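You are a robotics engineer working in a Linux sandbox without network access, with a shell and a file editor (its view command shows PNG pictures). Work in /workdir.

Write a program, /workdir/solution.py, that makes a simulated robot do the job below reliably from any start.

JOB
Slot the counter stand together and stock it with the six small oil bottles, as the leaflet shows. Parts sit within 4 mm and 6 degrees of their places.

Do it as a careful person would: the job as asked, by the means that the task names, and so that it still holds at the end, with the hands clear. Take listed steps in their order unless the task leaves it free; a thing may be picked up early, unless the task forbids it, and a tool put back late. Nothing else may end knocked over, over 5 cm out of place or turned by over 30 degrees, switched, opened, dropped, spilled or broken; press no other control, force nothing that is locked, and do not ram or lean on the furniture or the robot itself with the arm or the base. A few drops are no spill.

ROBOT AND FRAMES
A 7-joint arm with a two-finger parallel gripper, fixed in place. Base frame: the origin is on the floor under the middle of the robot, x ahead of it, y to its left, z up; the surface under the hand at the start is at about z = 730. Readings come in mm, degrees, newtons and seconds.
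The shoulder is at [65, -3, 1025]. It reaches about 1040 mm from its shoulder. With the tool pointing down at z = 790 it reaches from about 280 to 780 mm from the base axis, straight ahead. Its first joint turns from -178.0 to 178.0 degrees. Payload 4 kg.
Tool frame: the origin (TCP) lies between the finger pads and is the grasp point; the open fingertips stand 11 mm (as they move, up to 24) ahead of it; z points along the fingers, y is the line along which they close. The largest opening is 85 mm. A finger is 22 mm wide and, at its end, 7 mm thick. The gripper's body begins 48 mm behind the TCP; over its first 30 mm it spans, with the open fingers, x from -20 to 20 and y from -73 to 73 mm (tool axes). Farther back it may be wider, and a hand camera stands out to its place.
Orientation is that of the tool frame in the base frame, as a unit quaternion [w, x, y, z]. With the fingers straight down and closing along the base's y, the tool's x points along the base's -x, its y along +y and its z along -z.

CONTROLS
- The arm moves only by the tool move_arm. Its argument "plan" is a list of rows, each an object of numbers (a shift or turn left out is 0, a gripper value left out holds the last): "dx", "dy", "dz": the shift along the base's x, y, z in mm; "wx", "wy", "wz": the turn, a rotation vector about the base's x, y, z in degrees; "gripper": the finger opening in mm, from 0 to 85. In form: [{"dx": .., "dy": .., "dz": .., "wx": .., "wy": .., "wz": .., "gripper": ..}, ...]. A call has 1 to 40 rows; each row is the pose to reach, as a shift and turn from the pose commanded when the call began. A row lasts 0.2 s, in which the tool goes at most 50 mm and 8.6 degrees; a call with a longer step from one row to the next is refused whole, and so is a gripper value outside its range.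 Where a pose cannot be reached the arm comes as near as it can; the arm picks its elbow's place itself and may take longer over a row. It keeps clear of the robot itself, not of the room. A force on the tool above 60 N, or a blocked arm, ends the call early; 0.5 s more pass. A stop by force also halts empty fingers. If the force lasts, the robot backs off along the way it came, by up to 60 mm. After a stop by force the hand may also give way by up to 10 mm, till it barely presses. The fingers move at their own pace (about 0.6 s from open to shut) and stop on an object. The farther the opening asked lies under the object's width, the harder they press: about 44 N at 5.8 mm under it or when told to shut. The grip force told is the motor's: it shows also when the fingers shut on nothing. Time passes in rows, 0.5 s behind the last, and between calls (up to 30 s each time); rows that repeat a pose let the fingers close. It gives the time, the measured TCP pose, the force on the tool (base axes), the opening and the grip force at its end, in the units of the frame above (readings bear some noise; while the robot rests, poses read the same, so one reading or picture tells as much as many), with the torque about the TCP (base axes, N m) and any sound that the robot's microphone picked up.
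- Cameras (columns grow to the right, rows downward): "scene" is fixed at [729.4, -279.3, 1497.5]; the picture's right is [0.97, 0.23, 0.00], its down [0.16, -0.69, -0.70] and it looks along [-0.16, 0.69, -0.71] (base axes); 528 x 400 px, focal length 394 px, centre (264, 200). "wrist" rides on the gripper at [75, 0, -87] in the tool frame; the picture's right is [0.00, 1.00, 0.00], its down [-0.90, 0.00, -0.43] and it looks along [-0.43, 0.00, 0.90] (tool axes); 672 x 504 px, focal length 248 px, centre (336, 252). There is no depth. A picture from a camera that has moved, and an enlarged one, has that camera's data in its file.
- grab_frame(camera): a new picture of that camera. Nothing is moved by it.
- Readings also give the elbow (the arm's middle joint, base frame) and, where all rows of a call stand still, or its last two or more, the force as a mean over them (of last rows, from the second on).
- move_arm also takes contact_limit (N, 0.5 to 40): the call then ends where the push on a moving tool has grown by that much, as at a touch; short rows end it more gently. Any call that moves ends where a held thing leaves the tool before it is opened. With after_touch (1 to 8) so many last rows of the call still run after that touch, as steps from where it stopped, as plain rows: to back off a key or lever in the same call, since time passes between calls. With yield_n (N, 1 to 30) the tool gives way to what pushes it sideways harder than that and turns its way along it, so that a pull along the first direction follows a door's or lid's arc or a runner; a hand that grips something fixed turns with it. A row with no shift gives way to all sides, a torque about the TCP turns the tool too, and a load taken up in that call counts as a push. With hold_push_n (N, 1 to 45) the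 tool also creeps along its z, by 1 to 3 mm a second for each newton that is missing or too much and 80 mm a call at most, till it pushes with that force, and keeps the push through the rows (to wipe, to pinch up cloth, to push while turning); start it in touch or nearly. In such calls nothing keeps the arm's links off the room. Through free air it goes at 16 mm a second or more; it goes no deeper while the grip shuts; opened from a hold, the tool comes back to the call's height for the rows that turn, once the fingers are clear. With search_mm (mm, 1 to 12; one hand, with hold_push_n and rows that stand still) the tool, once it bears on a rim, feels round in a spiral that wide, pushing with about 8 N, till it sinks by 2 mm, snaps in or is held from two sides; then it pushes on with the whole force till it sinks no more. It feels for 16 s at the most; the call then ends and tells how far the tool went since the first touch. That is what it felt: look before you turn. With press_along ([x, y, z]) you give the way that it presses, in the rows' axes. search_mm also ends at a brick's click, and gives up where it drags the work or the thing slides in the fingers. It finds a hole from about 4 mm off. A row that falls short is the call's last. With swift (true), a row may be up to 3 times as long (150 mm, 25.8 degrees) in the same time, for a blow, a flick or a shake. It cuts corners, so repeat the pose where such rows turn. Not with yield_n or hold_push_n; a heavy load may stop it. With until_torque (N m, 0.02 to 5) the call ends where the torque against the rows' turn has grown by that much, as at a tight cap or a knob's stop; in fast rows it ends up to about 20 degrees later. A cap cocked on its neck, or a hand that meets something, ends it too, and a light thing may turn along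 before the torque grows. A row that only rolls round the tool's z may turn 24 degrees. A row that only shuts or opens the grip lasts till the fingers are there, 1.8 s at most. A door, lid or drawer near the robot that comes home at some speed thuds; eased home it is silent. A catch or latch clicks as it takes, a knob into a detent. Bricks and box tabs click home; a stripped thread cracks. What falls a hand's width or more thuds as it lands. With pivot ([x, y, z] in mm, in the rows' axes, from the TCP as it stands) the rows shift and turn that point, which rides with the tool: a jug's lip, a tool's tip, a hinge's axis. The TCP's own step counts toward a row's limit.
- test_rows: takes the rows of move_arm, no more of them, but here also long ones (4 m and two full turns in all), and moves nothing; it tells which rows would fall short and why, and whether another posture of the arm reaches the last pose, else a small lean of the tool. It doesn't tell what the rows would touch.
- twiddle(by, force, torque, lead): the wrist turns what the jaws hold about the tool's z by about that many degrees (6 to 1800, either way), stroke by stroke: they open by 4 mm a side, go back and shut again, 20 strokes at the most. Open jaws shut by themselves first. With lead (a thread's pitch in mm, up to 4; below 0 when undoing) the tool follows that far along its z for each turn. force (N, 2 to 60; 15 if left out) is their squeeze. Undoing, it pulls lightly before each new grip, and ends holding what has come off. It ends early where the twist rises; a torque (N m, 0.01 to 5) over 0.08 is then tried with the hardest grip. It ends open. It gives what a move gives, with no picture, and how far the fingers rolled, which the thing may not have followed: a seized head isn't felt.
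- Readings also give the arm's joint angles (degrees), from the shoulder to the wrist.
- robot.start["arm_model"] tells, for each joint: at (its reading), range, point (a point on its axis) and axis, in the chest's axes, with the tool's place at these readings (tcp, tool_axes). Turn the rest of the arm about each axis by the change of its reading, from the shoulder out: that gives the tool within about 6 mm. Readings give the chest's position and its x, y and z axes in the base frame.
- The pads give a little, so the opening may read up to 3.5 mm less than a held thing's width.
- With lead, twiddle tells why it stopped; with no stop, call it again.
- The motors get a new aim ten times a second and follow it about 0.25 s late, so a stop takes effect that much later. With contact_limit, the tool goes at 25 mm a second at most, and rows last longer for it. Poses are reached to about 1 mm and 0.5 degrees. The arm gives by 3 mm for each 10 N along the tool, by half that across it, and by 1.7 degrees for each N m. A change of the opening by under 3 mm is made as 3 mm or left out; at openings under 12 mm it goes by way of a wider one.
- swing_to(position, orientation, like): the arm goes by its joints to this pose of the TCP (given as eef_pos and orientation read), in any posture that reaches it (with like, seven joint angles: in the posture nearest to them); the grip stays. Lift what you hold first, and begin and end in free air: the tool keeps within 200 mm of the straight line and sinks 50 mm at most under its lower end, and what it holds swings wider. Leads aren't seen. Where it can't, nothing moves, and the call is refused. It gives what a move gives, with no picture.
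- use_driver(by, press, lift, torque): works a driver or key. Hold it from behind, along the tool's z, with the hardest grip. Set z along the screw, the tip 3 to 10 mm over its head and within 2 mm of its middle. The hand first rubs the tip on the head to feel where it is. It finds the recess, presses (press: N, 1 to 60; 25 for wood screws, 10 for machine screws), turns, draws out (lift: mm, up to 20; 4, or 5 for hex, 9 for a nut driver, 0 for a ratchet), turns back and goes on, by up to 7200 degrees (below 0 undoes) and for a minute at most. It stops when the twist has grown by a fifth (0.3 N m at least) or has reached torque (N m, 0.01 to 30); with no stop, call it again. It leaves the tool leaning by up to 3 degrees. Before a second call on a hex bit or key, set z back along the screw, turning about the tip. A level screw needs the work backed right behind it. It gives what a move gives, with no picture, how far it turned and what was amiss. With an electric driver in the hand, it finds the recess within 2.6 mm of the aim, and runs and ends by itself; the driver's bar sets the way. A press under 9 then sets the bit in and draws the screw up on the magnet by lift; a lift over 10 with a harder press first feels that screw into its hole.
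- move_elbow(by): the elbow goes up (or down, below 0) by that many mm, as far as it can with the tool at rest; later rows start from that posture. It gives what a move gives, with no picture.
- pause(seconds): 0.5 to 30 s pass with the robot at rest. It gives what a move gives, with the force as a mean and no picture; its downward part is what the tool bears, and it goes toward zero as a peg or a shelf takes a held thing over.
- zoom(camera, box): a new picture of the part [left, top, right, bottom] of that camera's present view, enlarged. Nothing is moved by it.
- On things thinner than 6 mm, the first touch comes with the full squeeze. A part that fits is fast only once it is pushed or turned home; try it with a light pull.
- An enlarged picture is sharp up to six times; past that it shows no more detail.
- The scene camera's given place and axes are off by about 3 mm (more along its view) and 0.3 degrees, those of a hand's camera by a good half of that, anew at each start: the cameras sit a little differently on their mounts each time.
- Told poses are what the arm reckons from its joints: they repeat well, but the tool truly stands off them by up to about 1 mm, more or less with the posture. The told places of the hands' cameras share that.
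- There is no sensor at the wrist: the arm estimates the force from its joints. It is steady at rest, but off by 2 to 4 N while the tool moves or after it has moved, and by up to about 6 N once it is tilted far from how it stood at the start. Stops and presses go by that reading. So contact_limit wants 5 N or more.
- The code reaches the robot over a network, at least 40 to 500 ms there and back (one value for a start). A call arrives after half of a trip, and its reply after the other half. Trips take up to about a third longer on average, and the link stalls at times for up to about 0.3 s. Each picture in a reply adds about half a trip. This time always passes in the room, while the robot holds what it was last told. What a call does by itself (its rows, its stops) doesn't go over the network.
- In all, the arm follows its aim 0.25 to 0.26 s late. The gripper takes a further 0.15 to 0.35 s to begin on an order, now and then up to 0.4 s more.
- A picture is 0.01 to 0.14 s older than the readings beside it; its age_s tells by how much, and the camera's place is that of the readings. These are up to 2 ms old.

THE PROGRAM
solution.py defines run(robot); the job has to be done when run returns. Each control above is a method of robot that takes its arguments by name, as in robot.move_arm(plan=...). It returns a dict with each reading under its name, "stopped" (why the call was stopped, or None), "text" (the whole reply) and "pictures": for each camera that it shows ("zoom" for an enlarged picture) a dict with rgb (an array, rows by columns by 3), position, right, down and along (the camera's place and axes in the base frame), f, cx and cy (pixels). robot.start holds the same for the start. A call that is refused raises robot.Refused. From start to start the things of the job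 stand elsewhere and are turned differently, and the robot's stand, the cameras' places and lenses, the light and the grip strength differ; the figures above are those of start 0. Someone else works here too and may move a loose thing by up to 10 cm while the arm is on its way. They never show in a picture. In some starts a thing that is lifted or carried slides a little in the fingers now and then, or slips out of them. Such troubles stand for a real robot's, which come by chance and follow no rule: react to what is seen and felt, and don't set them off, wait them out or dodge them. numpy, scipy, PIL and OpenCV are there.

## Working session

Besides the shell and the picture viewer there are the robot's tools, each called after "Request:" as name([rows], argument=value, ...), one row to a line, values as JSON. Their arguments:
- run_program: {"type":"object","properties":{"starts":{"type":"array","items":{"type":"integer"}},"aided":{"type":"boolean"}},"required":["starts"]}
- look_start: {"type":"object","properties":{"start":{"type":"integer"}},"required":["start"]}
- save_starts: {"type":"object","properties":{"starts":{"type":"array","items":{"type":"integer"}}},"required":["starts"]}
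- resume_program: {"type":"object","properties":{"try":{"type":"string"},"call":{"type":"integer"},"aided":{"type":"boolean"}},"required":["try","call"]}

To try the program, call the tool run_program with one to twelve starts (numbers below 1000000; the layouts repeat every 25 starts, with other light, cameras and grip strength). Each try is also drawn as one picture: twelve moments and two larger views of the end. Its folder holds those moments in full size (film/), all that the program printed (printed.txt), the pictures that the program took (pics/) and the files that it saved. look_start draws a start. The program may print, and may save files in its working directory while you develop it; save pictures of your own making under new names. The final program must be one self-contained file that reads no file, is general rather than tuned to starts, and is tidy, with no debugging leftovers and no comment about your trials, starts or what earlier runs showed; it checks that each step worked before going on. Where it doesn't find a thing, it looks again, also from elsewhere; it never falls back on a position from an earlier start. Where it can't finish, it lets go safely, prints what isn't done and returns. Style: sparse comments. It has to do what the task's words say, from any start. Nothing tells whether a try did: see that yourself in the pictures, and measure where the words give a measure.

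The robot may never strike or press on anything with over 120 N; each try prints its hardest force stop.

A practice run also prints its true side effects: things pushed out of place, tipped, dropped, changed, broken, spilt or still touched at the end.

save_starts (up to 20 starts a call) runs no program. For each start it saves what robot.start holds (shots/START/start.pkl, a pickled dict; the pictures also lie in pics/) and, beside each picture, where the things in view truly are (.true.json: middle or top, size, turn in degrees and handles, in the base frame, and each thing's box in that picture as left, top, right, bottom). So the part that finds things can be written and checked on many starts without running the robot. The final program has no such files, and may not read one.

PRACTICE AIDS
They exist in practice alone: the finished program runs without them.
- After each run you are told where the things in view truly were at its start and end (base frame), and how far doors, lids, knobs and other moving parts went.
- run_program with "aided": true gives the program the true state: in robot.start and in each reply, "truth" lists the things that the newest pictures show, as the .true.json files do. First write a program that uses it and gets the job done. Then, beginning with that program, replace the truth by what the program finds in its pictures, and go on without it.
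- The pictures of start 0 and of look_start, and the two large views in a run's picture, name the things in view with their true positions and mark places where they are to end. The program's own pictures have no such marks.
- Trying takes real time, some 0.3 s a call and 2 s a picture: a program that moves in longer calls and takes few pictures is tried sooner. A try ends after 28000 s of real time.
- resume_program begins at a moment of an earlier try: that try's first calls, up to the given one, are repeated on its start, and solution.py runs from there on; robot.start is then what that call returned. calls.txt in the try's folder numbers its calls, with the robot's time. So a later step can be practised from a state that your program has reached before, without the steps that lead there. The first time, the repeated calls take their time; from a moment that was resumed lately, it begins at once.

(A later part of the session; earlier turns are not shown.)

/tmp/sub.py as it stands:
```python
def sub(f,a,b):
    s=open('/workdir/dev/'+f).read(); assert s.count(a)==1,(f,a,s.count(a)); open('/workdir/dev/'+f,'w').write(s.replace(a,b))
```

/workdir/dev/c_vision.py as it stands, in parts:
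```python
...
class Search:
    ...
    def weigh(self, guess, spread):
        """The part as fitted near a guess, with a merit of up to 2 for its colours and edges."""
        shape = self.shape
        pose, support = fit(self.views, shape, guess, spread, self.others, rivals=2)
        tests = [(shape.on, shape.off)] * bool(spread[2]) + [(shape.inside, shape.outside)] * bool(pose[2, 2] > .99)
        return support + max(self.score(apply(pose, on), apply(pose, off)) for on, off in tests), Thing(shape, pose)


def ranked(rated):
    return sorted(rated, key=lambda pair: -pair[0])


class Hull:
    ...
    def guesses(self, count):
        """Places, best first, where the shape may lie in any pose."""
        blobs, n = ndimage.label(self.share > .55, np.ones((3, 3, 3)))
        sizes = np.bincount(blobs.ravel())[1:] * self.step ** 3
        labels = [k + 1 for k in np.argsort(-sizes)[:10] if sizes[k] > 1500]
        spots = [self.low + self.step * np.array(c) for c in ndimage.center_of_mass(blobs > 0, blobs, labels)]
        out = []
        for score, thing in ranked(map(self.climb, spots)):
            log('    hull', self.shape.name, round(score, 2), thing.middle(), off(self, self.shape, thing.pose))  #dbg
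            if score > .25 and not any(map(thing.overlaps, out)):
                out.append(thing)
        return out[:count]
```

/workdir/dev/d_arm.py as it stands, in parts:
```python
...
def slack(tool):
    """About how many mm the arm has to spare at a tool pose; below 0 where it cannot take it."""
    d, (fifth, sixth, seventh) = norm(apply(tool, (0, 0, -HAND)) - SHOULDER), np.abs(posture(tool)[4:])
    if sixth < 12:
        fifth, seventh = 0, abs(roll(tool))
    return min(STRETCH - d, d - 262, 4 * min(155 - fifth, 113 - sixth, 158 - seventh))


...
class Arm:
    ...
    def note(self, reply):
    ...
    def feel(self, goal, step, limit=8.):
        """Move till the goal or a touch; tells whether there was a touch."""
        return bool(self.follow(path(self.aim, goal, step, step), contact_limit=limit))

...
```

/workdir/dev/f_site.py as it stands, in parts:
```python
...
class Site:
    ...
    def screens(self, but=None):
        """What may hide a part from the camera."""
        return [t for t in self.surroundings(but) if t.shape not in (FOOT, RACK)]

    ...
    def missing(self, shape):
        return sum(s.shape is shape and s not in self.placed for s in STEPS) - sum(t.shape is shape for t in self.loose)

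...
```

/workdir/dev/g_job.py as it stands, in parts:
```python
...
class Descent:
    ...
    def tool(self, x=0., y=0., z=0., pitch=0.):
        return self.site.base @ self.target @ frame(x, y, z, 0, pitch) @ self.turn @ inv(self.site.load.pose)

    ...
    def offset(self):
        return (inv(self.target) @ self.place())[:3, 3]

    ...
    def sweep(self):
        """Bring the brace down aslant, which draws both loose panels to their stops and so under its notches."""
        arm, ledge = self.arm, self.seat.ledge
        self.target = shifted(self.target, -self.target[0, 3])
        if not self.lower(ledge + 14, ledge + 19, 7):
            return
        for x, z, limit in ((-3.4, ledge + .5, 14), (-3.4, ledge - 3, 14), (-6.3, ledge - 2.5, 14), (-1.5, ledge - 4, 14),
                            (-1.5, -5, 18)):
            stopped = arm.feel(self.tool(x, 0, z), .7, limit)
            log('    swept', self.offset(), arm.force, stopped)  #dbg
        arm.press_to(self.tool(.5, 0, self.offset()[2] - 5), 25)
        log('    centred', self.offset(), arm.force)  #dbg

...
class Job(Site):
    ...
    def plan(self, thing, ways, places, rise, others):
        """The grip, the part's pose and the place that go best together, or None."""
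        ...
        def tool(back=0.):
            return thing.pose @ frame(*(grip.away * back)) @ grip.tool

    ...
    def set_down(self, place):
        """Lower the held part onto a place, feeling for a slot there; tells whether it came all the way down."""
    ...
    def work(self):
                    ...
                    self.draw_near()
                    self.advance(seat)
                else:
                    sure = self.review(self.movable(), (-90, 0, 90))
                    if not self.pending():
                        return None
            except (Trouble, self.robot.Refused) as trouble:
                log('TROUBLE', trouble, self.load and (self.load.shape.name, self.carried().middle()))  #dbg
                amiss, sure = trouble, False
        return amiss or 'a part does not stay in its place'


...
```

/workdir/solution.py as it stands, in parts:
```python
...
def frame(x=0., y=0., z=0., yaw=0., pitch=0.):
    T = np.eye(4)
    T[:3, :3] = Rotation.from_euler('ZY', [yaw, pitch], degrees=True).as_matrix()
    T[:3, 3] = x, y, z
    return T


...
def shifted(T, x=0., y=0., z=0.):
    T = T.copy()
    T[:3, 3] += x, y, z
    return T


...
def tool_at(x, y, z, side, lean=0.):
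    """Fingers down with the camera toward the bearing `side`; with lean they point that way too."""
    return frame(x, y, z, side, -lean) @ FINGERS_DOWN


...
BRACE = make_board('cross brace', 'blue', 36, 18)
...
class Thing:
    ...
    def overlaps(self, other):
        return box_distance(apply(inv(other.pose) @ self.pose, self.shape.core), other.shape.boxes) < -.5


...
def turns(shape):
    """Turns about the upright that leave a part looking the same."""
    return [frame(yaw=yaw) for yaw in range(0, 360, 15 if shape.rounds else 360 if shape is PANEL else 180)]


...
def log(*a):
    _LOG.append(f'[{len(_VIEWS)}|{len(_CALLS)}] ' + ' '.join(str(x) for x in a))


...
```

```bash
cd /workdir; cat dev/a_geom.py dev/d_arm.py dev/build.py
```

```text
"""Slot the counter stand together and stock it, as its leaflet shows.

Parts are found by colour, placed by fitting their outlines to wrist pictures,
measured again in the fingers, and set in with a guarded descent.
Poses are 4x4 matrices in mm. A part's frame has its origin at the middle of
its underside, x along its length and y across the faces that are gripped.
"""
import collections
import contextlib
import functools
import itertools

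import cv2
import numpy as np
from scipy import ndimage
from scipy.optimize import least_squares
from scipy.spatial.transform import Rotation

inv = np.linalg.inv
norm = np.linalg.norm


def frame(x=0., y=0., z=0., yaw=0., pitch=0.):
    T = np.eye(4)
    T[:3, :3] = Rotation.from_euler('ZY', [yaw, pitch], degrees=True).as_matrix()
    T[:3, 3] = x, y, z
    return T


def twist(v):
    """Pose from a shift in mm and a rotation vector in degrees."""
    T = np.eye(4)
    T[:3, :3] = cv2.Rodrigues(np.radians(np.array(v[3:], float)))[0]
    T[:3, 3] = v[:3]
    return T


def untwist(T):
    return np.r_[T[:3, 3], Rotation.from_matrix(T[:3, :3]).as_rotvec(degrees=True)]


def apply(T, points):
    return np.asarray(points, float) @ T[:3, :3].T + T[:3, 3]


def shifted(T, x=0., y=0., z=0.):
    T = T.copy()
    T[:3, 3] += x, y, z
    return T


def yaw_of(T):
    return np.degrees(np.arctan2(T[1, 0], T[0, 0]))


def wrap(angle):
    return (angle + 180.) % 360. - 180.


FINGERS_DOWN = np.diag([1., -1., -1., 1.])


def tool_at(x, y, z, side, lean=0.):
    """Fingers down with the camera toward the bearing `side`; with lean they point that way too."""
    return frame(x, y, z, side, -lean) @ FINGERS_DOWN



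# ---------------------------------------------------------------- arm

SHOULDER = np.array([60., 0., 1025.])
UPPER_ARM, FOREARM, HAND, STRETCH = 421., 314., 309.5, 724.
MOUNT = frame(75, 0, -87, pitch=-25.5) @ frame(yaw=90)
TABLE, RACKED, OVERHEAD = 730., 742., 965.
GIVE = .65


class Trouble(Exception):
    pass


def bearing(T):
    return np.degrees(np.arctan2(T[1, 3] - SHOULDER[1], T[0, 3] - SHOULDER[0]))


def station(radius, angle, z, turn=0., lean=0.):
    """A tool pose by its distance and bearing from the shoulder."""
    x, y, _ = SHOULDER + apply(frame(yaw=angle), (radius, 0, 0))
    return tool_at(x, y, z, angle + turn, lean)


def heading(tool):
    return np.degrees(np.arctan2(tool[0, 1], -tool[1, 1]))


def posture(tool):
    """The joint angles at a tool pose, with the elbow up."""
    wrist = apply(tool, (0, 0, -HAND)) - SHOULDER
    d = norm(wrist)
    upper, lower = (np.degrees(np.arccos(np.clip((a * a + d * d - b * b) / (2 * a * d), -1, 1)))
                    for a, b in ((UPPER_ARM, FOREARM), (FOREARM, UPPER_ARM)))
    first, sink = np.degrees(np.arctan2(wrist[1], wrist[0])), np.degrees(np.arccos(wrist[2] / d))
    hand = inv(frame(yaw=first, pitch=sink + lower)) @ tool
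    fifth, sixth = np.degrees(np.arctan2(hand[1, 2], hand[0, 2])), np.degrees(np.arccos(np.clip(hand[2, 2], -1, 1)))
    seventh = wrap(180 - yaw_of(inv(frame(yaw=fifth, pitch=sixth)) @ hand))
    return np.array([first, sink - upper, 0, upper + lower, -fifth, sixth, seventh])


def tool_of(joints):
    return (frame(*SHOULDER, yaw=joints[0], pitch=joints[1]) @ frame(z=UPPER_ARM, pitch=joints[3])
            @ frame(z=FOREARM, yaw=-joints[4], pitch=joints[5]) @ frame(z=HAND, yaw=180 - joints[6]))


def slack(tool):
    """About how many mm the arm has to spare at a tool pose; below 0 where it cannot take it."""
    d, (fifth, sixth, seventh) = norm(apply(tool, (0, 0, -HAND)) - SHOULDER), np.abs(posture(tool)[4:])
    if sixth < 12:
        fifth, seventh = 0, abs(roll(tool))
    return min(STRETCH - d, d - 262, 4 * min(155 - fifth, 113 - sixth, 158 - seventh))


def twisted(tool):
    """Whether the wrist is so far round at a pose that the shortest turn may run it into its stops."""
    fifth, sixth, _ = np.abs(posture(within_reach(tool))[4:])
    return fifth > 60 and sixth > 12 or abs(roll(tool)) > 140


def within_reach(tool):
    """The pose, drawn toward the robot as far as the arm's length asks."""
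    wrist = apply(tool, (0, 0, -HAND)) - SHOULDER
    over = 1 - np.sqrt(max((STRETCH + 2) ** 2 - wrist[2] ** 2, 0)) / norm(wrist[:2])
    return shifted(tool, *(-max(over, 0) * wrist[:2]))


def attainable(tool):
    """The pose, within reach and tilted as far as the sixth joint's stop asks."""
    for _ in range(12):
        tool = within_reach(tool)
        joints = posture(tool)
        if joints[5] < 114.5:
            break
        joints[5] -= .4 * (joints[5] - 113)
        tool = np.c_[tool_of(joints)[:, :3], tool[:, 3]]
    return tool


def roll(tool):
    return wrap(heading(tool) - bearing(tool))


def path(start, goal, step, turn=7.):
    """Poses from one tool pose to another, turning the way that the last joint has room for."""
    swing = roll(goal) - roll(start) + wrap(bearing(goal) - bearing(start))
    tilt = untwist(inv(start) @ frame(yaw=-swing) @ goal)[3:]
    shift = goal[:3, 3] - start[:3, 3]
    n = int(max(norm(shift) / step, (abs(swing) + norm(tilt)) / turn)) + 1
    poses = []
    for t in np.linspace(0, 1, n + 1)[1:]:
        T = frame(yaw=t * swing) @ start @ twist(np.r_[0, 0, 0, t * tilt])
        T[:3, 3] = start[:3, 3] + t * shift
        poses.append(T)
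    return poses


def arc(start, goal, step):
    """Poses along a straight line that turn as the joints do when these go evenly, clear of their stops."""
    a, b = posture(within_reach(start)), posture(within_reach(goal))
    shift = goal[:3, 3] - start[:3, 3]
    n = int(max(norm(shift) / step, (np.abs(b - a).sum() + 50) / 6)) + 1
    poses = []
    for t in np.linspace(0, 1, n + 1)[1:-1]:
        joints = a + t * (b - a)
        joints[5] += max(0, 55 - joints[5]) * min(1, abs(b - a)[4] / 120) * np.sin(np.pi * t)
        poses.append(tool_of(joints))
        poses[-1][:3, 3] = start[:3, 3] + t * shift
    return poses + [goal]


class Arm:
    """Moves the tool. Its pose is kept in step with the told pose of the wrist camera."""

    def __init__(self, robot):
        self.robot, self.offset = robot, np.zeros(3)
        self.note(robot.start)
        self.aim = self.pose

    def note(self, reply):
        w, x, y, z = reply['orientation']
        self.pose = frame(*(reply['eef_pos'] + self.offset))
        self.pose[:3, :3] = Rotation.from_quat([x, y, z, w]).as_matrix()
        self.width, self.joints = reply['gripper_width'], reply['joint angles']
        self.force, self.resting = np.array(reply['force']), False
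        self.reply = reply  #dbg
        return reply.get('stopped')

    def rest(self):
        if not self.resting:
            self.note(self.robot.pause(seconds=.5))
            self.resting = True

    def adopt(self, pose):
        change = pose[:3, 3] - self.pose[:3, 3]
        self.offset, self.aim, self.pose = self.offset + change, shifted(self.aim, *change), pose

    def follow(self, poses, **options):
        """Run through the poses; tells why the arm stopped early, if it did."""
        while poses:
            rows = [np.r_[T[:3, 3] - self.aim[:3, 3], untwist(T @ inv(self.aim))[3:]] for T in poses[:40]]
            rows = list(itertools.takewhile(lambda row: norm(row[3:]) < 150, rows))
            plan = [dict(zip(('dx', 'dy', 'dz', 'wx', 'wy', 'wz'), map(float, row))) for row in rows]
            reply = self.robot.move_arm(plan=plan, **options)
            stopped = self.note(reply)
            self.aim, poses = poses[len(rows) - 1], poses[len(rows):]
            miss = untwist(inv(self.aim) @ self.pose)
            log('      miss', self.pose[:3, 3] - self.aim[:3, 3], untwist(self.pose @ inv(self.aim))[3:], 'F', self.force, self.reply['torque'], 'j', self.joints, stopped or '')  #dbg
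            if stopped or any(key.startswith('out of reach') for key in reply):
                log('  SHORT', [v for k, v in reply.items() if k.startswith('out of reach')]) if not stopped else 0  #dbg
                self.aim = self.pose
            elif not options:
                self.aim = self.aim @ twist(.15 * miss)
            if stopped and 'left the tool' in stopped:
                raise Trouble('a part slipped out of the fingers')
            if stopped or norm(miss[:3]) > 9 or norm(miss[3:]) > 4:
                return stopped or 'it fell short'

    def run(self, poses):
        rows = [self.aim]
        for T in poses:
            step = untwist(inv(rows[-1]) @ attainable(T))
            n = int(max(norm(step[:3]) / 48, norm(step[3:]) / 8.3)) + 1
            rows += [rows[-1] @ twist(step * (k + 1) / n) for k in range(n)]
        stopped = self.follow(rows[1:])
        if stopped:
            raise Trouble(f'the arm was stopped: {stopped}')

    def go(self, goal, step=30.):
        self.run(path(self.aim, goal, step))

    def feel(self, goal, step, limit=8.):
        """Move till the goal or a touch; tells whether there was a touch."""
        return bool(self.follow(path(self.aim, goal, step, step), contact_limit=limit))

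    def press_to(self, goal, limit):
        """Like feel, and then on sideways by what friction and give have left of the way."""
        aim = goal
        for _ in range(4):
            if self.feel(aim, 1.5, limit) or norm((goal - self.pose)[:2, 3]) < .5:
                return
            aim = shifted(aim, *(.7 * (goal - self.pose)[:2, 3]))

    def swing(self, goal, like):
        """Go by the joints, into the posture that is nearest to `like`."""
        x, y, z, w = Rotation.from_matrix(goal[:3, :3]).as_quat().tolist()
        stopped = self.note(self.robot.swing_to(position=(goal[:3, 3] - self.offset).tolist(),
                                                orientation=[w, x, y, z], like=like.tolist()))
        self.aim = self.pose
        log('swing', self.joints, like.round(), untwist(inv(goal) @ self.pose), stopped or '')  #dbg
        if stopped:
            raise Trouble(f'the arm was stopped: {stopped}')

    def fingers(self, opening):
        stopped = self.note(self.robot.move_arm(plan=[{'gripper': float(opening)}]))
        log('      fingers', opening, self.width, stopped or '')  #dbg
import sys,re
D='/workdir/dev/'
s=''.join(open(D+n).read() for n in ('a_geom.py','b_shapes.py','c_vision.py','d_arm.py','e_plan.py','f_site.py','g_job.py'))
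if len(sys.argv)>1 and sys.argv[1]=='final':
    s=''.join(l for l in s.splitlines(True) if not l.rstrip().endswith('#dbg'))
else:
    s+=open(D+'z_dbg.py').read()
    for p in sys.argv[1:]: s+='\n\n'+open(D+p).read()
s=re.sub(r'\n{4,}','\n\n\n',s)
open('/workdir/solution.py','w').write(s)
compile(s,'solution.py','exec'); print(len(s.splitlines()),'lines')
```

```bash
cd /workdir; python - <<'EOF'
exec(open('/tmp/sub.py').read())
sub('d_arm.py',"GIVE = .65\n","")
sub('d_arm.py',"""        stopped = self.note(self.robot.move_arm(plan=[{'gripper': float(opening)}]))
        log('      fingers', opening, self.width, stopped or '')  #dbg""","""        self.note(self.robot.move_arm(plan=[{'gripper': float(opening)}]))
        log('      fingers', opening, self.width, self.reply.get('stopped') or '')  #dbg""")
sub('g_job.py',"""            stopped = arm.feel(self.tool(x, 0, z), .7, limit)
            log('    swept', self.offset(), arm.force, stopped)  #dbg""","""            arm.feel(self.tool(x, 0, z), .7, limit)
            log('    swept', self.offset(), arm.force)  #dbg""")
sub('g_job.py',"""                amiss, sure = trouble, False
""","""                print('Looking again:', trouble)
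                amiss, sure = trouble, False
""")
EOF
grep -n GIVE dev/[a-g]_*.py; python dev/build.py final; python -m pyflakes solution.py 2>&1 | head; awk 'length>120 {print FILENAME": "FNR": "length}' solution.py; python - <<'EOF'
import re,collections,ast
s=open('/workdir/solution.py').read()
t=ast.parse(s)
words=collections.Counter(re.findall(r'[A-Za-z_]\w*',s))
for n in ast.walk(t):
    if isinstance(n,(ast.FunctionDef,ast.ClassDef)) and words[n.name]<2: print('unused',n.name)
    if isinstance(n,ast.Name) and isinstance(n.ctx,ast.Store) and words[n.id]<2: print('unused var',n.id)
    if isinstance(n,ast.Attribute) and isinstance(n.ctx,ast.Store) and len(re.findall(r'\.'+n.attr+r'\b',s))<2: print('unused attr',n.attr)
    if isinstance(n,ast.FunctionDef):
        used={m.id for m in ast.walk(n) if isinstance(m,ast.Name) and isinstance(m.ctx,ast.Load)}
        for m in ast.walk(n):
            if isinstance(m,ast.Name) and isinstance(m.ctx,ast.Store) and m.id not in used and m.id!='_': print(n.name,'local unused',m.id)
        for a in n.args.args:
            if a.arg not in used and a.arg!='self': print(n.name,'arg unused',a.arg)
EOF
```

```text
1949 lines
python3.13: No module named pyflakes
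solution.py: 1218: 121
solution.py: 1306: 121
solution.py: 1466: 122
solution.py: 1581: 123
solution.py: 1662: 121
solution.py: 1774: 121
solution.py: 1807: 123
guesses local unused n
unused attr joints
unused attr force
```

```bash
cd /workdir; awk 'length>120 {print FNR": "$0}' solution.py
```

```text
1218:             weighed += [search.weigh(t.pose @ frame(x), shape.leeway) for _, t in ranked(weighed)[:2] for x in (-12, 12)]
1306:                 if self.missing(shape) and not any(guess.overlaps(t) for t in seen + self.screens() if t.shape is shape):
1466:         for x, z, limit in ((-3.4, ledge + .5, 14), (-3.4, ledge - 3, 14), (-6.3, ledge - 2.5, 14), (-1.5, ledge - 4, 14),
1581:             best = self.plan(thing, firm, [self.base @ seat.pose @ turn for turn in turns(shape)], seat.depth + 14, others)
1662:             tool = max((rim @ tool_at(24, 0, 21, 0, lean) for lean in (20, 28, 36, 44)), key=lambda T: min(slack(T), 15))
1774:             down = self.origin is not None and not arm.feel(shifted(arm.aim, z=30), 5, 15) and self.set_down(self.origin)
1807:         if seat.shape is BRACE and (seat not in self.placed or self.placed[seat][2, 3] > seat.pose[2, 3] + seat.ledge - 3):
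```

```bash
cd /workdir; python - <<'EOF'
exec(open('/tmp/sub.py').read())
sub('c_vision.py',"blobs, n = ndimage.label","blobs, _ = ndimage.label")
sub('d_arm.py',"""        self.width, self.joints = reply['gripper_width'], reply['joint angles']
        self.force, self.resting = np.array(reply['force']), False
        self.reply = reply  #dbg""","""        self.width, self.resting = reply['gripper_width'], False
        self.reply, self.joints, self.force = reply, reply['joint angles'], np.array(reply['force'])  #dbg""")
sub('f_site.py',"""            weighed += [search.weigh(t.pose @ frame(x), shape.leeway) for _, t in ranked(weighed)[:2] for x in (-12, 12)]
""","""            weighed += [search.weigh(t.pose @ frame(x), shape.leeway)
                        for _, t in ranked(weighed)[:2] for x in (-12, 12)]
""")
sub('f_site.py',"""                if self.missing(shape) and not any(guess.overlaps(t) for t in seen + self.screens() if t.shape is shape):
""","""                known = [t for t in seen + self.screens() if t.shape is shape]
                if self.missing(shape) and not any(map(guess.overlaps, known)):
""")
sub('g_job.py',"""        for x, z, limit in ((-3.4, ledge + .5, 14), (-3.4, ledge - 3, 14), (-6.3, ledge - 2.5, 14), (-1.5, ledge - 4, 14),
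                            (-1.5, -5, 18)):""","""        for x, z, limit in ((-3.4, ledge + .5, 14), (-3.4, ledge - 3, 14), (-6.3, ledge - 2.5, 14),
                            (-1.5, ledge - 4, 14), (-1.5, -5, 18)):""")
sub('g_job.py',"""            best = self.plan(thing, firm, [self.base @ seat.pose @ turn for turn in turns(shape)], seat.depth + 14, others)
""","""            places = [self.base @ seat.pose @ turn for turn in turns(shape)]
            best = self.plan(thing, firm, places, seat.depth + 14, others)
""")
sub('g_job.py',"""            tool = max((rim @ tool_at(24, 0, 21, 0, lean) for lean in (20, 28, 36, 44)), key=lambda T: min(slack(T), 15))
""","""            tools = [rim @ tool_at(24, 0, 21, 0, lean) for lean in (20, 28, 36, 44)]
            tool = max(tools, key=lambda T: min(slack(T), 15))
""")
sub('g_job.py',"""            down = self.origin is not None and not arm.feel(shifted(arm.aim, z=30), 5, 15) and self.set_down(self.origin)
""","""            if self.origin is not None and not arm.feel(shifted(arm.aim, z=30), 5, 15):
                down = self.set_down(self.origin)
""")
sub('g_job.py',"""        if seat.shape is BRACE and (seat not in self.placed or self.placed[seat][2, 3] > seat.pose[2, 3] + seat.ledge - 3):
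            return False
""","""        entered = seat in self.placed and self.placed[seat][2, 3] <= seat.pose[2, 3] + seat.ledge - 3
        if seat.shape is BRACE and not entered:
            return False
""")
EOF
python dev/build.py final;  awk 'length>120 {print FNR": "$0}' solution.py; python dev/build.py
```

```text
1954 lines
2092 lines
```

Request:
run_program(starts=[100,101,102,103,104,105])

```text
start 100: the program ran to its end; ended at 1475 s after 747 calls; force stops 0; side effects: none; picture: runs/043_start100/film.png
truly, at the start (base frame, mm): stand foot middle [587.0, 397.0, 740.0], turned -54.0 degrees; side panel middle [444.0, 526.0, 845.0], turned -34.0 degrees; side panel middle [686.0, 240.0, 845.0], turned -55.0 degrees; cross brace middle [410.0, 549.0, 760.0], turned 56.0 degrees; yellow price rail middle [375.0, 573.0, 756.0], turned 56.0 degrees; green price rail middle [734.0, 171.0, 756.0], turned 35.0 degrees; sign board middle [710.0, 206.0, 769.0], turned 35.0 degrees; bottle shelf middle [330.0, 312.0, 736.0], turned -54.0 degrees; small palm oil bottle middle [219.0, 440.0, 788.0], turned 34.0 degrees; small palm oil bottle middle [343.0, 675.0, 788.0], turned 120.0 degrees; small palm oil bottle middle [278.0, 570.0, 788.0], turned 38.0 degrees; bottle shelf middle [520.0, 136.0, 736.0], turned -40.0 degrees; small coconut oil bottle middle [715.0, 55.0, 788.0], turned -65.0 degrees; small coconut oil bottle middle [880.0, 211.0, 788.0], turned 133.0 degrees; small coconut oil bottle middle [614.0, 17.0, 788.0], turned -113.0 degrees; board holder middle [410.0, 549.0, 742.0], turned -34.0 degrees
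truly, at the end (base frame, mm): stand foot middle [506.0, 358.0, 740.0], turned -53.0 degrees; side panel middle [449.0, 434.0, 842.0], turned -53.0 degrees; side panel middle [563.0, 282.0, 841.0], turned -53.0 degrees; cross brace middle [537.0, 382.0, 787.0], turned 127.0 degrees; yellow price rail middle [443.0, 311.0, 796.0], turned 127.0 degrees; green price rail middle [506.0, 358.0, 838.0], turned 127.0 degrees; sign board middle [569.0, 404.0, 947.0], turned 127.0 degrees; bottle shelf middle [475.0, 335.0, 770.0], turned -53.0 degrees; small palm oil bottle middle [441.0, 380.0, 828.0], turned -4.0 degrees; small palm oil bottle middle [509.0, 289.0, 828.0], turned 82.0 degrees; small palm oil bottle middle [475.0, 335.0, 828.0], turned -15.0 degrees; bottle shelf middle [537.0, 381.0, 812.0], turned -53.0 degrees; small coconut oil bottle middle [537.0, 381.0, 870.0], turned -28.0 degrees; small coconut oil bottle middle [570.0, 335.0, 870.0], turned 111.0 degrees; small coconut oil bottle middle [503.0, 427.0, 870.0], turned -61.0 degrees; board holder middle [710.0, 206.0, 742.0], turned -55.0 degrees
Looking again: the stand is not where it was
["[24|87] TROUBLE the stand is not where it was ('side panel', array([448.47, 436.96, 873.84"] 14 done
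views 148 time 1474.5 cpu 152 MB 354

start 101: the program ran to its end; ended at 971 s after 521 calls; force stops 0; side effects: none; picture: runs/043_start101/film.png
truly, at the start (base frame, mm): stand foot middle [508.0, 387.0, 740.0], turned -37.0 degrees; side panel middle [395.0, 527.0, 845.0], turned -41.0 degrees; side panel middle [611.0, 246.0, 845.0], turned -45.0 degrees; cross brace middle [364.0, 554.0, 760.0], turned 49.0 degrees; yellow price rail middle [332.0, 582.0, 756.0], turned 49.0 degrees; green price rail middle [670.0, 187.0, 756.0], turned 45.0 degrees; sign board middle [641.0, 216.0, 769.0], turned 45.0 degrees; bottle shelf middle [219.0, 414.0, 736.0], turned -44.0 degrees; small palm oil bottle middle [249.0, 728.0, 788.0], turned -92.0 degrees; small palm oil bottle middle [204.0, 584.0, 788.0], turned -141.0 degrees; small palm oil bottle middle [429.0, 725.0, 788.0], turned 40.0 degrees; bottle shelf middle [432.0, 228.0, 736.0], turned -45.0 degrees; small coconut oil bottle middle [667.0, 77.0, 788.0], turned 178.0 degrees; small coconut oil bottle middle [752.0, 141.0, 788.0], turned -125.0 degrees; small coconut oil bottle middle [811.0, 351.0, 788.0], turned 85.0 degrees; pan rest middle [63.0, 657.0, 807.0], turned -135.0 degrees
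truly, at the end (base frame, mm): stand foot middle [507.0, 386.0, 740.0], turned -37.0 degrees; side panel middle [432.0, 443.0, 842.0], turned -37.0 degrees; side panel middle [583.0, 329.0, 841.0], turned -37.0 degrees; cross brace middle [531.0, 418.0, 786.0], turned -37.0 degrees; yellow price rail middle [460.0, 324.0, 796.0], turned -37.0 degrees; green price rail middle [508.0, 386.0, 838.0], turned -37.0 degrees; sign board middle [555.0, 448.0, 947.0], turned -37.0 degrees; bottle shelf middle [531.0, 418.0, 812.0], turned 143.0 degrees; small palm oil bottle middle [530.0, 321.0, 828.0], turned -174.0 degrees; small palm oil bottle middle [438.0, 391.0, 828.0], turned -163.0 degrees; small palm oil bottle middle [484.0, 355.0, 828.0], turned 34.0 degrees; bottle shelf middle [484.0, 356.0, 770.0], turned -37.0 degrees; small coconut oil bottle middle [576.0, 384.0, 870.0], turned -159.0 degrees; small coconut oil bottle middle [531.0, 418.0, 870.0], turned -132.0 degrees; small coconut oil bottle middle [485.0, 451.0, 870.0], turned 108.0 degrees; board holder middle [640.0, 216.0, 742.0], turned -45.0 degrees
[] 14 done
views 107 time 971.1 cpu 40 MB 251

start 102: the program ran to its end; ended at 1100 s after 528 calls; force stops 0; side effects: none; picture: runs/043_start102/film.png
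truly, at the start (base frame, mm): stand foot middle [499.0, 319.0, 740.0], turned -55.0 degrees; side panel middle [376.0, 518.0, 845.0], turned -39.0 degrees; side panel middle [637.0, 141.0, 845.0], turned -47.0 degrees; cross brace middle [343.0, 545.0, 760.0], turned 51.0 degrees; yellow price rail middle [311.0, 571.0, 756.0], turned 51.0 degrees; green price rail middle [694.0, 79.0, 756.0], turned 43.0 degrees; sign board middle [666.0, 110.0, 769.0], turned 43.0 degrees; bottle shelf middle [288.0, 273.0, 736.0], turned -48.0 degrees; small palm oil bottle middle [214.0, 586.0, 788.0], turned -122.0 degrees; small palm oil bottle middle [171.0, 491.0, 788.0], turned 156.0 degrees; small palm oil bottle middle [242.0, 429.0, 788.0], turned -142.0 degrees; bottle shelf middle [458.0, 118.0, 736.0], turned -39.0 degrees; small coconut oil bottle middle [664.0, -16.0, 788.0], turned -39.0 degrees; small coconut oil bottle middle [573.0, -33.0, 788.0], turned -1.0 degrees; small coconut oil bottle middle [864.0, 186.0, 788.0], turned -93.0 degrees; board holder middle [343.0, 545.0, 742.0], turned -39.0 degrees
truly, at the end (base frame, mm): stand foot middle [499.0, 319.0, 740.0], turned -55.0 degrees; side panel middle [445.0, 397.0, 841.0], turned -55.0 degrees; side panel middle [553.0, 242.0, 841.0], turned -55.0 degrees; cross brace middle [531.0, 342.0, 786.0], turned -55.0 degrees; yellow price rail middle [435.0, 275.0, 796.0], turned 125.0 degrees; green price rail middle [499.0, 319.0, 839.0], turned 125.0 degrees; sign board middle [563.0, 364.0, 946.0], turned 125.0 degrees; bottle shelf middle [531.0, 342.0, 812.0], turned -55.0 degrees; small palm oil bottle middle [500.0, 251.0, 828.0], turned -177.0 degrees; small palm oil bottle middle [467.0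, 297.0, 828.0], turned 86.0 degrees; small palm oil bottle middle [435.0, 344.0, 828.0], turned -152.0 degrees; bottle shelf middle [467.0, 297.0, 770.0], turned 125.0 degrees; small coconut oil bottle middle [563.0, 295.0, 870.0], turned 11.0 degrees; small coconut oil bottle middle [532.0, 342.0, 870.0], turned 64.0 degrees; small coconut oil bottle middle [498.0, 388.0, 870.0], turned -73.0 degrees; board holder middle [666.0, 110.0, 742.0], turned -47.0 degrees
[] 14 done
views 109 time 1099.4 cpu 88 MB 334

start 103: the program ran to its end; ended at 1892 s after 836 calls; force stops 0; side effects: none; picture: runs/043_start103/film.png
truly, at the start (base frame, mm): stand foot middle [515.0, 273.0, 740.0], turned 149.0 degrees; side panel middle [321.0, 386.0, 845.0], turned -40.0 degrees; side panel middle [640.0, 104.0, 845.0], turned -49.0 degrees; cross brace middle [288.0, 413.0, 760.0], turned 50.0 degrees; yellow price rail middle [256.0, 440.0, 756.0], turned 50.0 degrees; green price rail middle [695.0, 41.0, 756.0], turned 41.0 degrees; sign board middle [667.0, 73.0, 769.0], turned 41.0 degrees; bottle shelf middle [294.0, 204.0, 736.0], turned -50.0 degrees; small palm oil bottle middle [187.0, 476.0, 788.0], turned -163.0 degrees; small palm oil bottle middle [286.0, 616.0, 788.0], turned 9.0 degrees; small palm oil bottle middle [353.0, 587.0, 788.0], turned 115.0 degrees; bottle shelf middle [462.0, 39.0, 736.0], turned -49.0 degrees; small coconut oil bottle middle [753.0, 6.0, 788.0], turned -83.0 degrees; small coconut oil bottle middle [567.0, -84.0, 788.0], turned -9.0 degrees; small coconut oil bottle middle [856.0, 105.0, 788.0], turned 160.0 degrees; board holder middle [288.0, 413.0, 742.0], turned -40.0 degrees
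truly, at the end (base frame, mm): stand foot middle [515.0, 273.0, 740.0], turned 149.0 degrees; side panel middle [434.0, 322.0, 842.0], turned -31.0 degrees; side panel middle [596.0, 224.0, 841.0], turned -31.0 degrees; cross brace middle [535.0, 307.0, 786.0], turned -31.0 degrees; yellow price rail middle [475.0, 207.0, 797.0], turned -31.0 degrees; green price rail middle [515.0, 273.0, 838.0], turned -31.0 degrees; sign board middle [556.0, 340.0, 947.0], turned -31.0 degrees; bottle shelf middle [535.0, 307.0, 812.0], turned 148.0 degrees; small palm oil bottle middle [496.0, 240.0, 828.0], turned 119.0 degrees; small palm oil bottle middle [544.0, 211.0, 828.0], turned -88.0 degrees; small palm oil bottle middle [447.0, 270.0, 828.0], turned 84.0 degrees; bottle shelf middle [495.0, 240.0, 770.0], turned -31.0 degrees; small coconut oil bottle middle [487.0, 336.0, 870.0], turned -24.0 degrees; small coconut oil bottle middle [583.0, 276.0, 870.0], turned 35.0 degrees; small coconut oil bottle middle [536.0, 306.0, 870.0], turned 159.0 degrees; board holder middle [667.0, 72.0, 742.0], turned -49.0 degrees
Looking again: a part slipped out of the fingers
Looking again: a part slipped out of the fingers
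Looking again: something is in the way
Looking again: something is in the way
Looking again: the arm was stopped: stopped in row 2: the arm was blocked (hand on something outside); the commanded pose is now the measured one
["[40|167] TROUBLE a part slipped out of the fingers ('shelf', array([461.16,  39.3 , 760.2 ", "[107|497] TROUBLE a part slipped out of the fingers ('yellow bottle', array([371.98, 479.2", "[125|568] TROUBLE something is in the way ('yellow bottle', array([305.24, 562.04, 839.  ]", "[144|649] TROUBLE something is in the way ('yellow bottle', array([324.85, 537.78, 851.29]", '[164|735] TROUBLE the arm was stopped: stopped in row 2: the arm was blocked (hand on some'] 14 done
views 187 time 1891.5 cpu 166 MB 403

start 104: the program ran to its end; ended at 1152 s after 522 calls; force stops 0; side effects: none; picture: runs/043_start104/film.png
truly, at the start (base frame, mm): stand foot middle [599.0, 266.0, 740.0], turned -137.0 degrees; side panel middle [462.0, 429.0, 845.0], turned -27.0 degrees; side panel middle [731.0, 159.0, 845.0], turned -52.0 degrees; cross brace middle [425.0, 449.0, 760.0], turned 63.0 degrees; yellow price rail middle [388.0, 468.0, 756.0], turned 63.0 degrees; green price rail middle [783.0, 93.0, 756.0], turned 38.0 degrees; sign board middle [757.0, 126.0, 769.0], turned 38.0 degrees; bottle shelf middle [340.0, 274.0, 736.0], turned -46.0 degrees; small palm oil bottle middle [212.0, 414.0, 788.0], turned -150.0 degrees; small palm oil bottle middle [130.0, 422.0, 788.0], turned -30.0 degrees; small palm oil bottle middle [337.0, 614.0, 788.0], turned 58.0 degrees; bottle shelf middle [529.0, 38.0, 736.0], turned -55.0 degrees; small coconut oil bottle middle [664.0, -75.0, 788.0], turned 4.0 degrees; small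 coconut oil bottle middle [955.0, 192.0, 788.0], turned 159.0 degrees; small coconut oil bottle middle [896.0, 58.0, 788.0], turned 172.0 degrees; board holder middle [425.0, 449.0, 742.0], turned -27.0 degrees
truly, at the end (base frame, mm): stand foot middle [599.0, 266.0, 740.0], turned -137.0 degrees; side panel middle [669.0, 331.0, 841.0], turned -137.0 degrees; side panel middle [530.0, 202.0, 841.0], turned -138.0 degrees; cross brace middle [626.0, 238.0, 787.0], turned 43.0 degrees; yellow price rail middle [546.0, 324.0, 797.0], turned 43.0 degrees; green price rail middle [599.0, 266.0, 839.0], turned 43.0 degrees; sign board middle [652.0, 209.0, 947.0], turned 43.0 degrees; bottle shelf middle [573.0, 295.0, 770.0], turned -137.0 degrees; small palm oil bottle middle [572.0, 296.0, 828.0], turned 163.0 degrees; small palm oil bottle middle [530.0, 256.0, 828.0], turned -107.0 degrees; small palm oil bottle middle [614.0, 334.0, 828.0], turned 11.0 degrees; bottle shelf middle [626.0, 238.0, 812.0], turned 43.0 degrees; small coconut oil bottle middle [626.0, 238.0, 870.0], turned 63.0 degrees; small coconut oil bottle middle [668.0, 276.0, 870.0], turned 173.0 degrees; small coconut oil bottle middle [584.0, 199.0, 870.0], turned 125.0 degrees; board holder middle [425.0, 449.0, 742.0], turned -27.0 degrees
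[] 14 done
views 109 time 1151.8 cpu 93 MB 337

start 105: the program ran to its end; ended at 1157 s after 559 calls; force stops 0; side effects: none; picture: runs/043_start105/film.png
truly, at the start (base frame, mm): stand foot middle [615.0, 373.0, 740.0], turned -43.0 degrees; side panel middle [441.0, 448.0, 845.0], turned -49.0 degrees; side panel middle [697.0, 199.0, 845.0], turned -39.0 degrees; cross brace middle [413.0, 479.0, 760.0], turned 41.0 degrees; yellow price rail middle [386.0, 511.0, 756.0], turned 41.0 degrees; green price rail middle [762.0, 146.0, 756.0], turned 51.0 degrees; sign board middle [730.0, 173.0, 769.0], turned 51.0 degrees; bottle shelf middle [360.0, 300.0, 736.0], turned -49.0 degrees; small palm oil bottle middle [237.0, 576.0, 788.0], turned -49.0 degrees; small palm oil bottle middle [235.0, 401.0, 788.0], turned 129.0 degrees; small palm oil bottle middle [395.0, 614.0, 788.0], turned 178.0 degrees; bottle shelf middle [516.0, 127.0, 736.0], turned -52.0 degrees; small coconut oil bottle middle [751.0, -21.0, 788.0], turned 122.0 degrees; small coconut oil bottle middle [930.0, 207.0, 788.0], turned -120.0 degrees; small coconut oil bottle middle [798.0, 74.0, 788.0], turned -154.0 degrees; board holder middle [730.0, 173.0, 742.0], turned -39.0 degrees
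truly, at the end (base frame, mm): stand foot middle [562.0, 315.0, 740.0], turned -43.0 degrees; side panel middle [493.0, 380.0, 842.0], turned -43.0 degrees; side panel middle [631.0, 250.0, 842.0], turned -43.0 degrees; cross brace middle [589.0, 344.0, 786.0], turned -43.0 degrees; yellow price rail middle [508.0, 259.0, 796.0], turned -43.0 degrees; green price rail middle [562.0, 315.0, 838.0], turned -44.0 degrees; sign board middle [616.0, 371.0, 947.0], turned -43.0 degrees; bottle shelf middle [589.0, 344.0, 813.0], turned 137.0 degrees; small palm oil bottle middle [576.0, 247.0, 828.0], turned -137.0 degrees; small palm oil bottle middle [493.0, 326.0, 828.0], turned 101.0 degrees; small palm oil bottle middle [535.0, 287.0, 828.0], turned 120.0 degrees; bottle shelf middle [535.0, 287.0, 770.0], turned -43.0 degrees; small coconut oil bottle middle [630.0, 305.0, 871.0], turned 154.0 degrees; small coconut oil bottle middle [587.0, 345.0, 871.0], turned -58.0 degrees; small coconut oil bottle middle [547.0, 384.0, 870.0], turned -107.0 degrees; board holder middle [730.0, 173.0, 742.0], turned -39.0 degrees
[] 14 done
views 113 time 1156.4 cpu 100 MB 305
```

```bash
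cd /workdir; grep -v ' miss ' runs/043_start103/log.txt | sed 's/  */ /g' | awk -F'[][|]' '$2>=106 && $2<=170' | grep -E 'stage|TROUBLE|pick|examined|LIES|in hand|width|set down|SOUND|sight|arc' | cut -c1-190; grep -B3 'TROUBLE \(something\|the arm\)' runs/043_start103/log.txt | sed 's/  */ /g'| cut -c1-260
```

```text
[106|490] sight [-0.31 -0.16 0. 0. 0. -0. ] 1.0 
[107|494] sight [0.09 0.09 0. 0. 0. 0. ] 1.0 
[107|495] width 23.7 [-2.2 0.6 1.6] 41.1
[107|497] TROUBLE a part slipped out of the fingers ('yellow bottle', array([371.98, 479.2 , 915.54]))
[120|542] examined yellow bottle [1.29 0.98 1.28 0.96 0.5 0.35] [424.04 520.2 749.74] [ 0.95 0.3 -0. ] 
[123|551] stage aside yellow bottle 2
[123|554] pick yellow bottle [-13.52 0. 58.62] lean 21 [ 45. 61. 0. 62. -24. 60. -27.]
[124|559] sight [ 0.1 1.95 0. 0. -0. 0.06] 0.63 
[125|563] sight [-0.18 0.88 -0. -0. -0. -0.51] 0.94 
[125|564] width 36.3 [-1.6 0.1 0.3] 41.9
[125|565] arc 46 [ 39. 80. 0. 48. -63. 98. 133.]
[125|568] TROUBLE something is in the way ('yellow bottle', array([305.24, 562.04, 839. ]))
[125|570] arc 46 [ 45. 58. 0. 62. -24. 63. -29.]
[126|574] in hand [-0.21 0.9 2.78 -0.12 1.1 -0.18] 0.93 
[126|576] set down 0 [ 0.16 -0.16 -2.4 ] [-2. -0.1 1. ]
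[139|622] examined yellow bottle [1.31 0.99 1.31 0.97 0.55 0.52] [424.51 519.51 749.42] [-0.96 0.26 0. ] 
[142|631] stage aside yellow bottle 3
[142|634] pick yellow bottle [-13.52 0. 58.62] lean 21 [ 45. 61. 0. 62. -24. 60. -27.]
[143|639] sight [-0.21 0.47 -0. 0. 0. 0.06] 0.63 
[144|643] sight [ 0.16 2.27 0. -0. -0. -0.29] 1.0 
[144|645] width 36.3 [-2.8 0.3 2.9] 42.0
[144|649] TROUBLE something is in the way ('yellow bottle', array([324.85, 537.78, 851.29]))
[145|655] in hand [-0.18 0.14 2.93 -0.02 1.37 -0.03] 0.93 
[145|657] set down 0 [-0.46 0.82 -2.32] [-3. 0.2 1.1]
[158|703] examined yellow bottle [1.31 1. 1.29 0.96 0.56 0.34] [424.86 519.64 749.32] [-0.97 0.26 0. ] 
[161|712] stage aside yellow bottle 4
[161|715] pick yellow bottle [-13.52 0. 58.62] lean 21 [ 45. 61. 0. 62. -24. 60. -27.]
[162|720] sight [-0.34 0.62 -0. -0. -0. 0.03] 0.63 
[163|724] sight [ 0.36 2.14 0. -0. -0. 0.05] 0.86 
[163|726] width 36.3 [-1.2 -0.9 0.4] 42.0
[164|731] in hand [-0.23 0.08 2.83 0.03 1.05 0.13] 1.0 
[164|733] set down 0 [1.27 4.8 0.18] [ 0.5 -0.8 2.7]
[164|735] TROUBLE the arm was stopped: stopped in row 2: the arm was blocked (hand on something outside); the commanded pose is now the measured one None
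[125|566] miss [-0.02 -0.8 0.75] [-0.14 0.16 0.28] F [-2.6 1.6 -0.8] [-0.13, -0.12, -0.08] j [25.3, 75.4, -44.1, 47.4, -12.9, 84.0, 64.2] 
[125|567] miss [ 0.36 -0.64 0.18] [0.01 0.14 0.3 ] F [-2.5 1.1 0.1] [-0.07, -0.1, -0.19] j [21.1, 82.7, -59.7, 49.3, -12.2, 84.0, 106.6] 
[125|568] miss [ 4.96 3.16 15.48] [ 0.92 -1.45 0.03] F [-3.2 1. -0.5] [0.02, -0.19, -0.11] j [22.7, 89.1, -57.8, 45.3, -9.7, 83.4, 112.6] 
[125|568] TROUBLE something is in the way ('yellow bottle', array([305.24, 562.04, 839. ]))
--
[144|647] miss [-0.28 -0.45 -0.22] [ 0.19 0.08 -0.19] F [-3.3 1.8 -1.1] [0.0, -0.16, -0.18] j [15.2, 84.8, -80.5, 52.3, 9.8, 83.6, 91.6] 
[144|648] miss [0.25 0.07 0.54] [-0.11 0.2 -0.32] F [-4. 2. 0.2] [-0.13, -0.33, -0.12] j [22.6, 90.9, -80.6, 37.5, 9.3, 97.4, 98.4] 
[144|649] miss [ 9.35 3.67 28.04] [ 1.26 -2.64 -0.16] F [-3.3 0.5 0.7] [-0.16, -0.4, -0.26] j [24.6, 94.8, -77.7, 32.5, 11.5, 97.9, 105.9] stopped in row 7: the arm was blocked (forearm on something outside); the commanded pose is now the measured one
[144|649] TROUBLE something is in the way ('yellow bottle', array([324.85, 537.78, 851.29]))
--
[164|733] set down 0 [1.27 4.8 0.18] [ 0.5 -0.8 2.7]
[164|734] fingers 54 54.0 
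[164|735] miss [ 40.6 -22.6 7.81] [ 1.23 -0.25 -0.41] F [ 0. -2.7 0.9] [0.23, -0.27, 0.41] j [91.9, 92.8, 54.2, 33.4, 8.3, 97.1, -116.1] stopped in row 2: the arm was blocked (hand on something outside); the commanded pose is now the measured one
[164|735] TROUBLE the arm was stopped: stopped in row 2: the arm was blocked (hand on something outside); the commanded pose is now the measured one None
```

```bash
cd /workdir; ls runs/043_start103/film; grep -nE '^ *(56[5-9]|64[6-9]|73[0-6])\b' runs/043_start103/calls.txt | cut -c1-150; grep -E '^\[(163|164)\|' runs/043_start103/log.txt | sed 's/  */ /g' | cut -c1-200
```

```text
00_0s.png
01_52s.png
02_109s.png
03_216s.png
04_308s.png
05_495s.png
06_689s.png
07_1004s.png
08_1168s.png
09_1421s.png
10_1608s.png
11_1892s.png
565:565 1300.0 s move_arm
566:566 1309.2 s move_arm
567:567 1313.4 s move_arm
568:568 1317.8 s move_arm
569:569 1319.1 s pause
646:646 1485.1 s move_arm
647:647 1493.2 s move_arm
648:648 1494.5 s move_arm
649:649 1499.1 s move_arm
730:730 1670.7 s pause
731:731 1671.0 s zoom
732:732 1673.5 s move_arm
733:733 1677.9 s move_arm
734:734 1679.3 s move_arm
735:735 1680.4 s move_arm
736:736 1683.4 s move_arm
[163|724] sight [ 0.36 2.14 0. -0. -0. 0.05] 0.86 
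[163|725] miss [-0.15 -0.11 0.31] [-0.1 0.45 -0.14] F [-1.1 -0.8 0.2] [0.29, -0.17, -0.16] j [41.0, 61.9, -8.0, 62.1, -16.6, 59.0, -31.7] 
[163|726] fingers 0 36.3 
[163|726] width 36.3 [-1.2 -0.9 0.4] 42.0
[163|727] miss [ 0.08 0.2 -0.07] [-0.1 0.45 -0.14] F [-2.6 -0.9 -1.8] [0.19, -0.36, -0.31] j [40.5, 59.5, -8.0, 62.9, -16.4, 60.6, -32.0] 
[163|728] miss [-0.22 0.21 0.63] [ 0.3 -0.19 -0.41] F [ 0.9 -2.3 0.1] [0.32, -0.27, 0.27] j [93.5, 89.6, 55.5, 38.2, 9.7, 95.9, -113.6] 
[163|729] miss [-0.22 0.31 1.19] [ 0.38 -0.22 -0.34] F [ 0.9 -2.2 0. ] [0.3, -0.28, 0.27] j [93.6, 89.5, 55.4, 38.3, 9.7, 95.8, -113.5] 
[164|731] in hand [-0.23 0.08 2.83 0.03 1.05 0.13] 1.0 
[164|732] miss [0.57 0.4 0.08] [ 0.14 -0.3 0.02] F [ 0.4 -1.2 -0.3] [0.11, -0.34, 0.33] j [93.3, 90.9, 54.7, 37.2, 9.0, 95.4, -114.4] 
[164|733] miss [ 1.27 4.8 10.18] [ 1. -0.35 0.05] F [ 0.5 -0.8 2.7] [0.07, -0.36, 0.18] j [92.2, 92.7, 54.3, 34.2, 8.4, 96.3, -115.8] 
[164|733] set down 0 [1.27 4.8 0.18] [ 0.5 -0.8 2.7]
[164|734] fingers 54 54.0 
[164|735] miss [ 40.6 -22.6 7.81] [ 1.23 -0.25 -0.41] F [ 0. -2.7 0.9] [0.23, -0.27, 0.41] j [91.9, 92.8, 54.2, 33.4, 8.3, 97.1, -116.1] stopped in row 2: the arm was blocked (hand on something outsid
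[164|735] TROUBLE the arm was stopped: stopped in row 2: the arm was blocked (hand on something outside); the commanded pose is now the measured one None
[164|736] miss [ 0.1 -0.5 0.3] [-0.05 -0.07 -0.2 ] F [ 0.3 -1.4 0.6] [0.19, -0.38, 0.22] j [95.4, 66.6, 59.3, 39.0, 19.8, 101.0, -95.0] 
[164|737] fingers 30 30.0 
[164|738] swing [54.6, 23.2, -0.2, 68.9, 0.2, 87.8, -0.1] [55. 23. 0. 69. -0. 88. 0.] [ 0.23 -0.31 -0.4 -0.21 0.15 0.2 ] 
[164|739] miss [ 0.44 -0.08 -0.8 ] [-0.11 0.17 0.29] F [-0.1 -0.3 0. ] [-0.03, -0.16, -0.06] j [9.6, 23.9, 20.8, 70.9, -10.2, 71.9, 7.8] 
```

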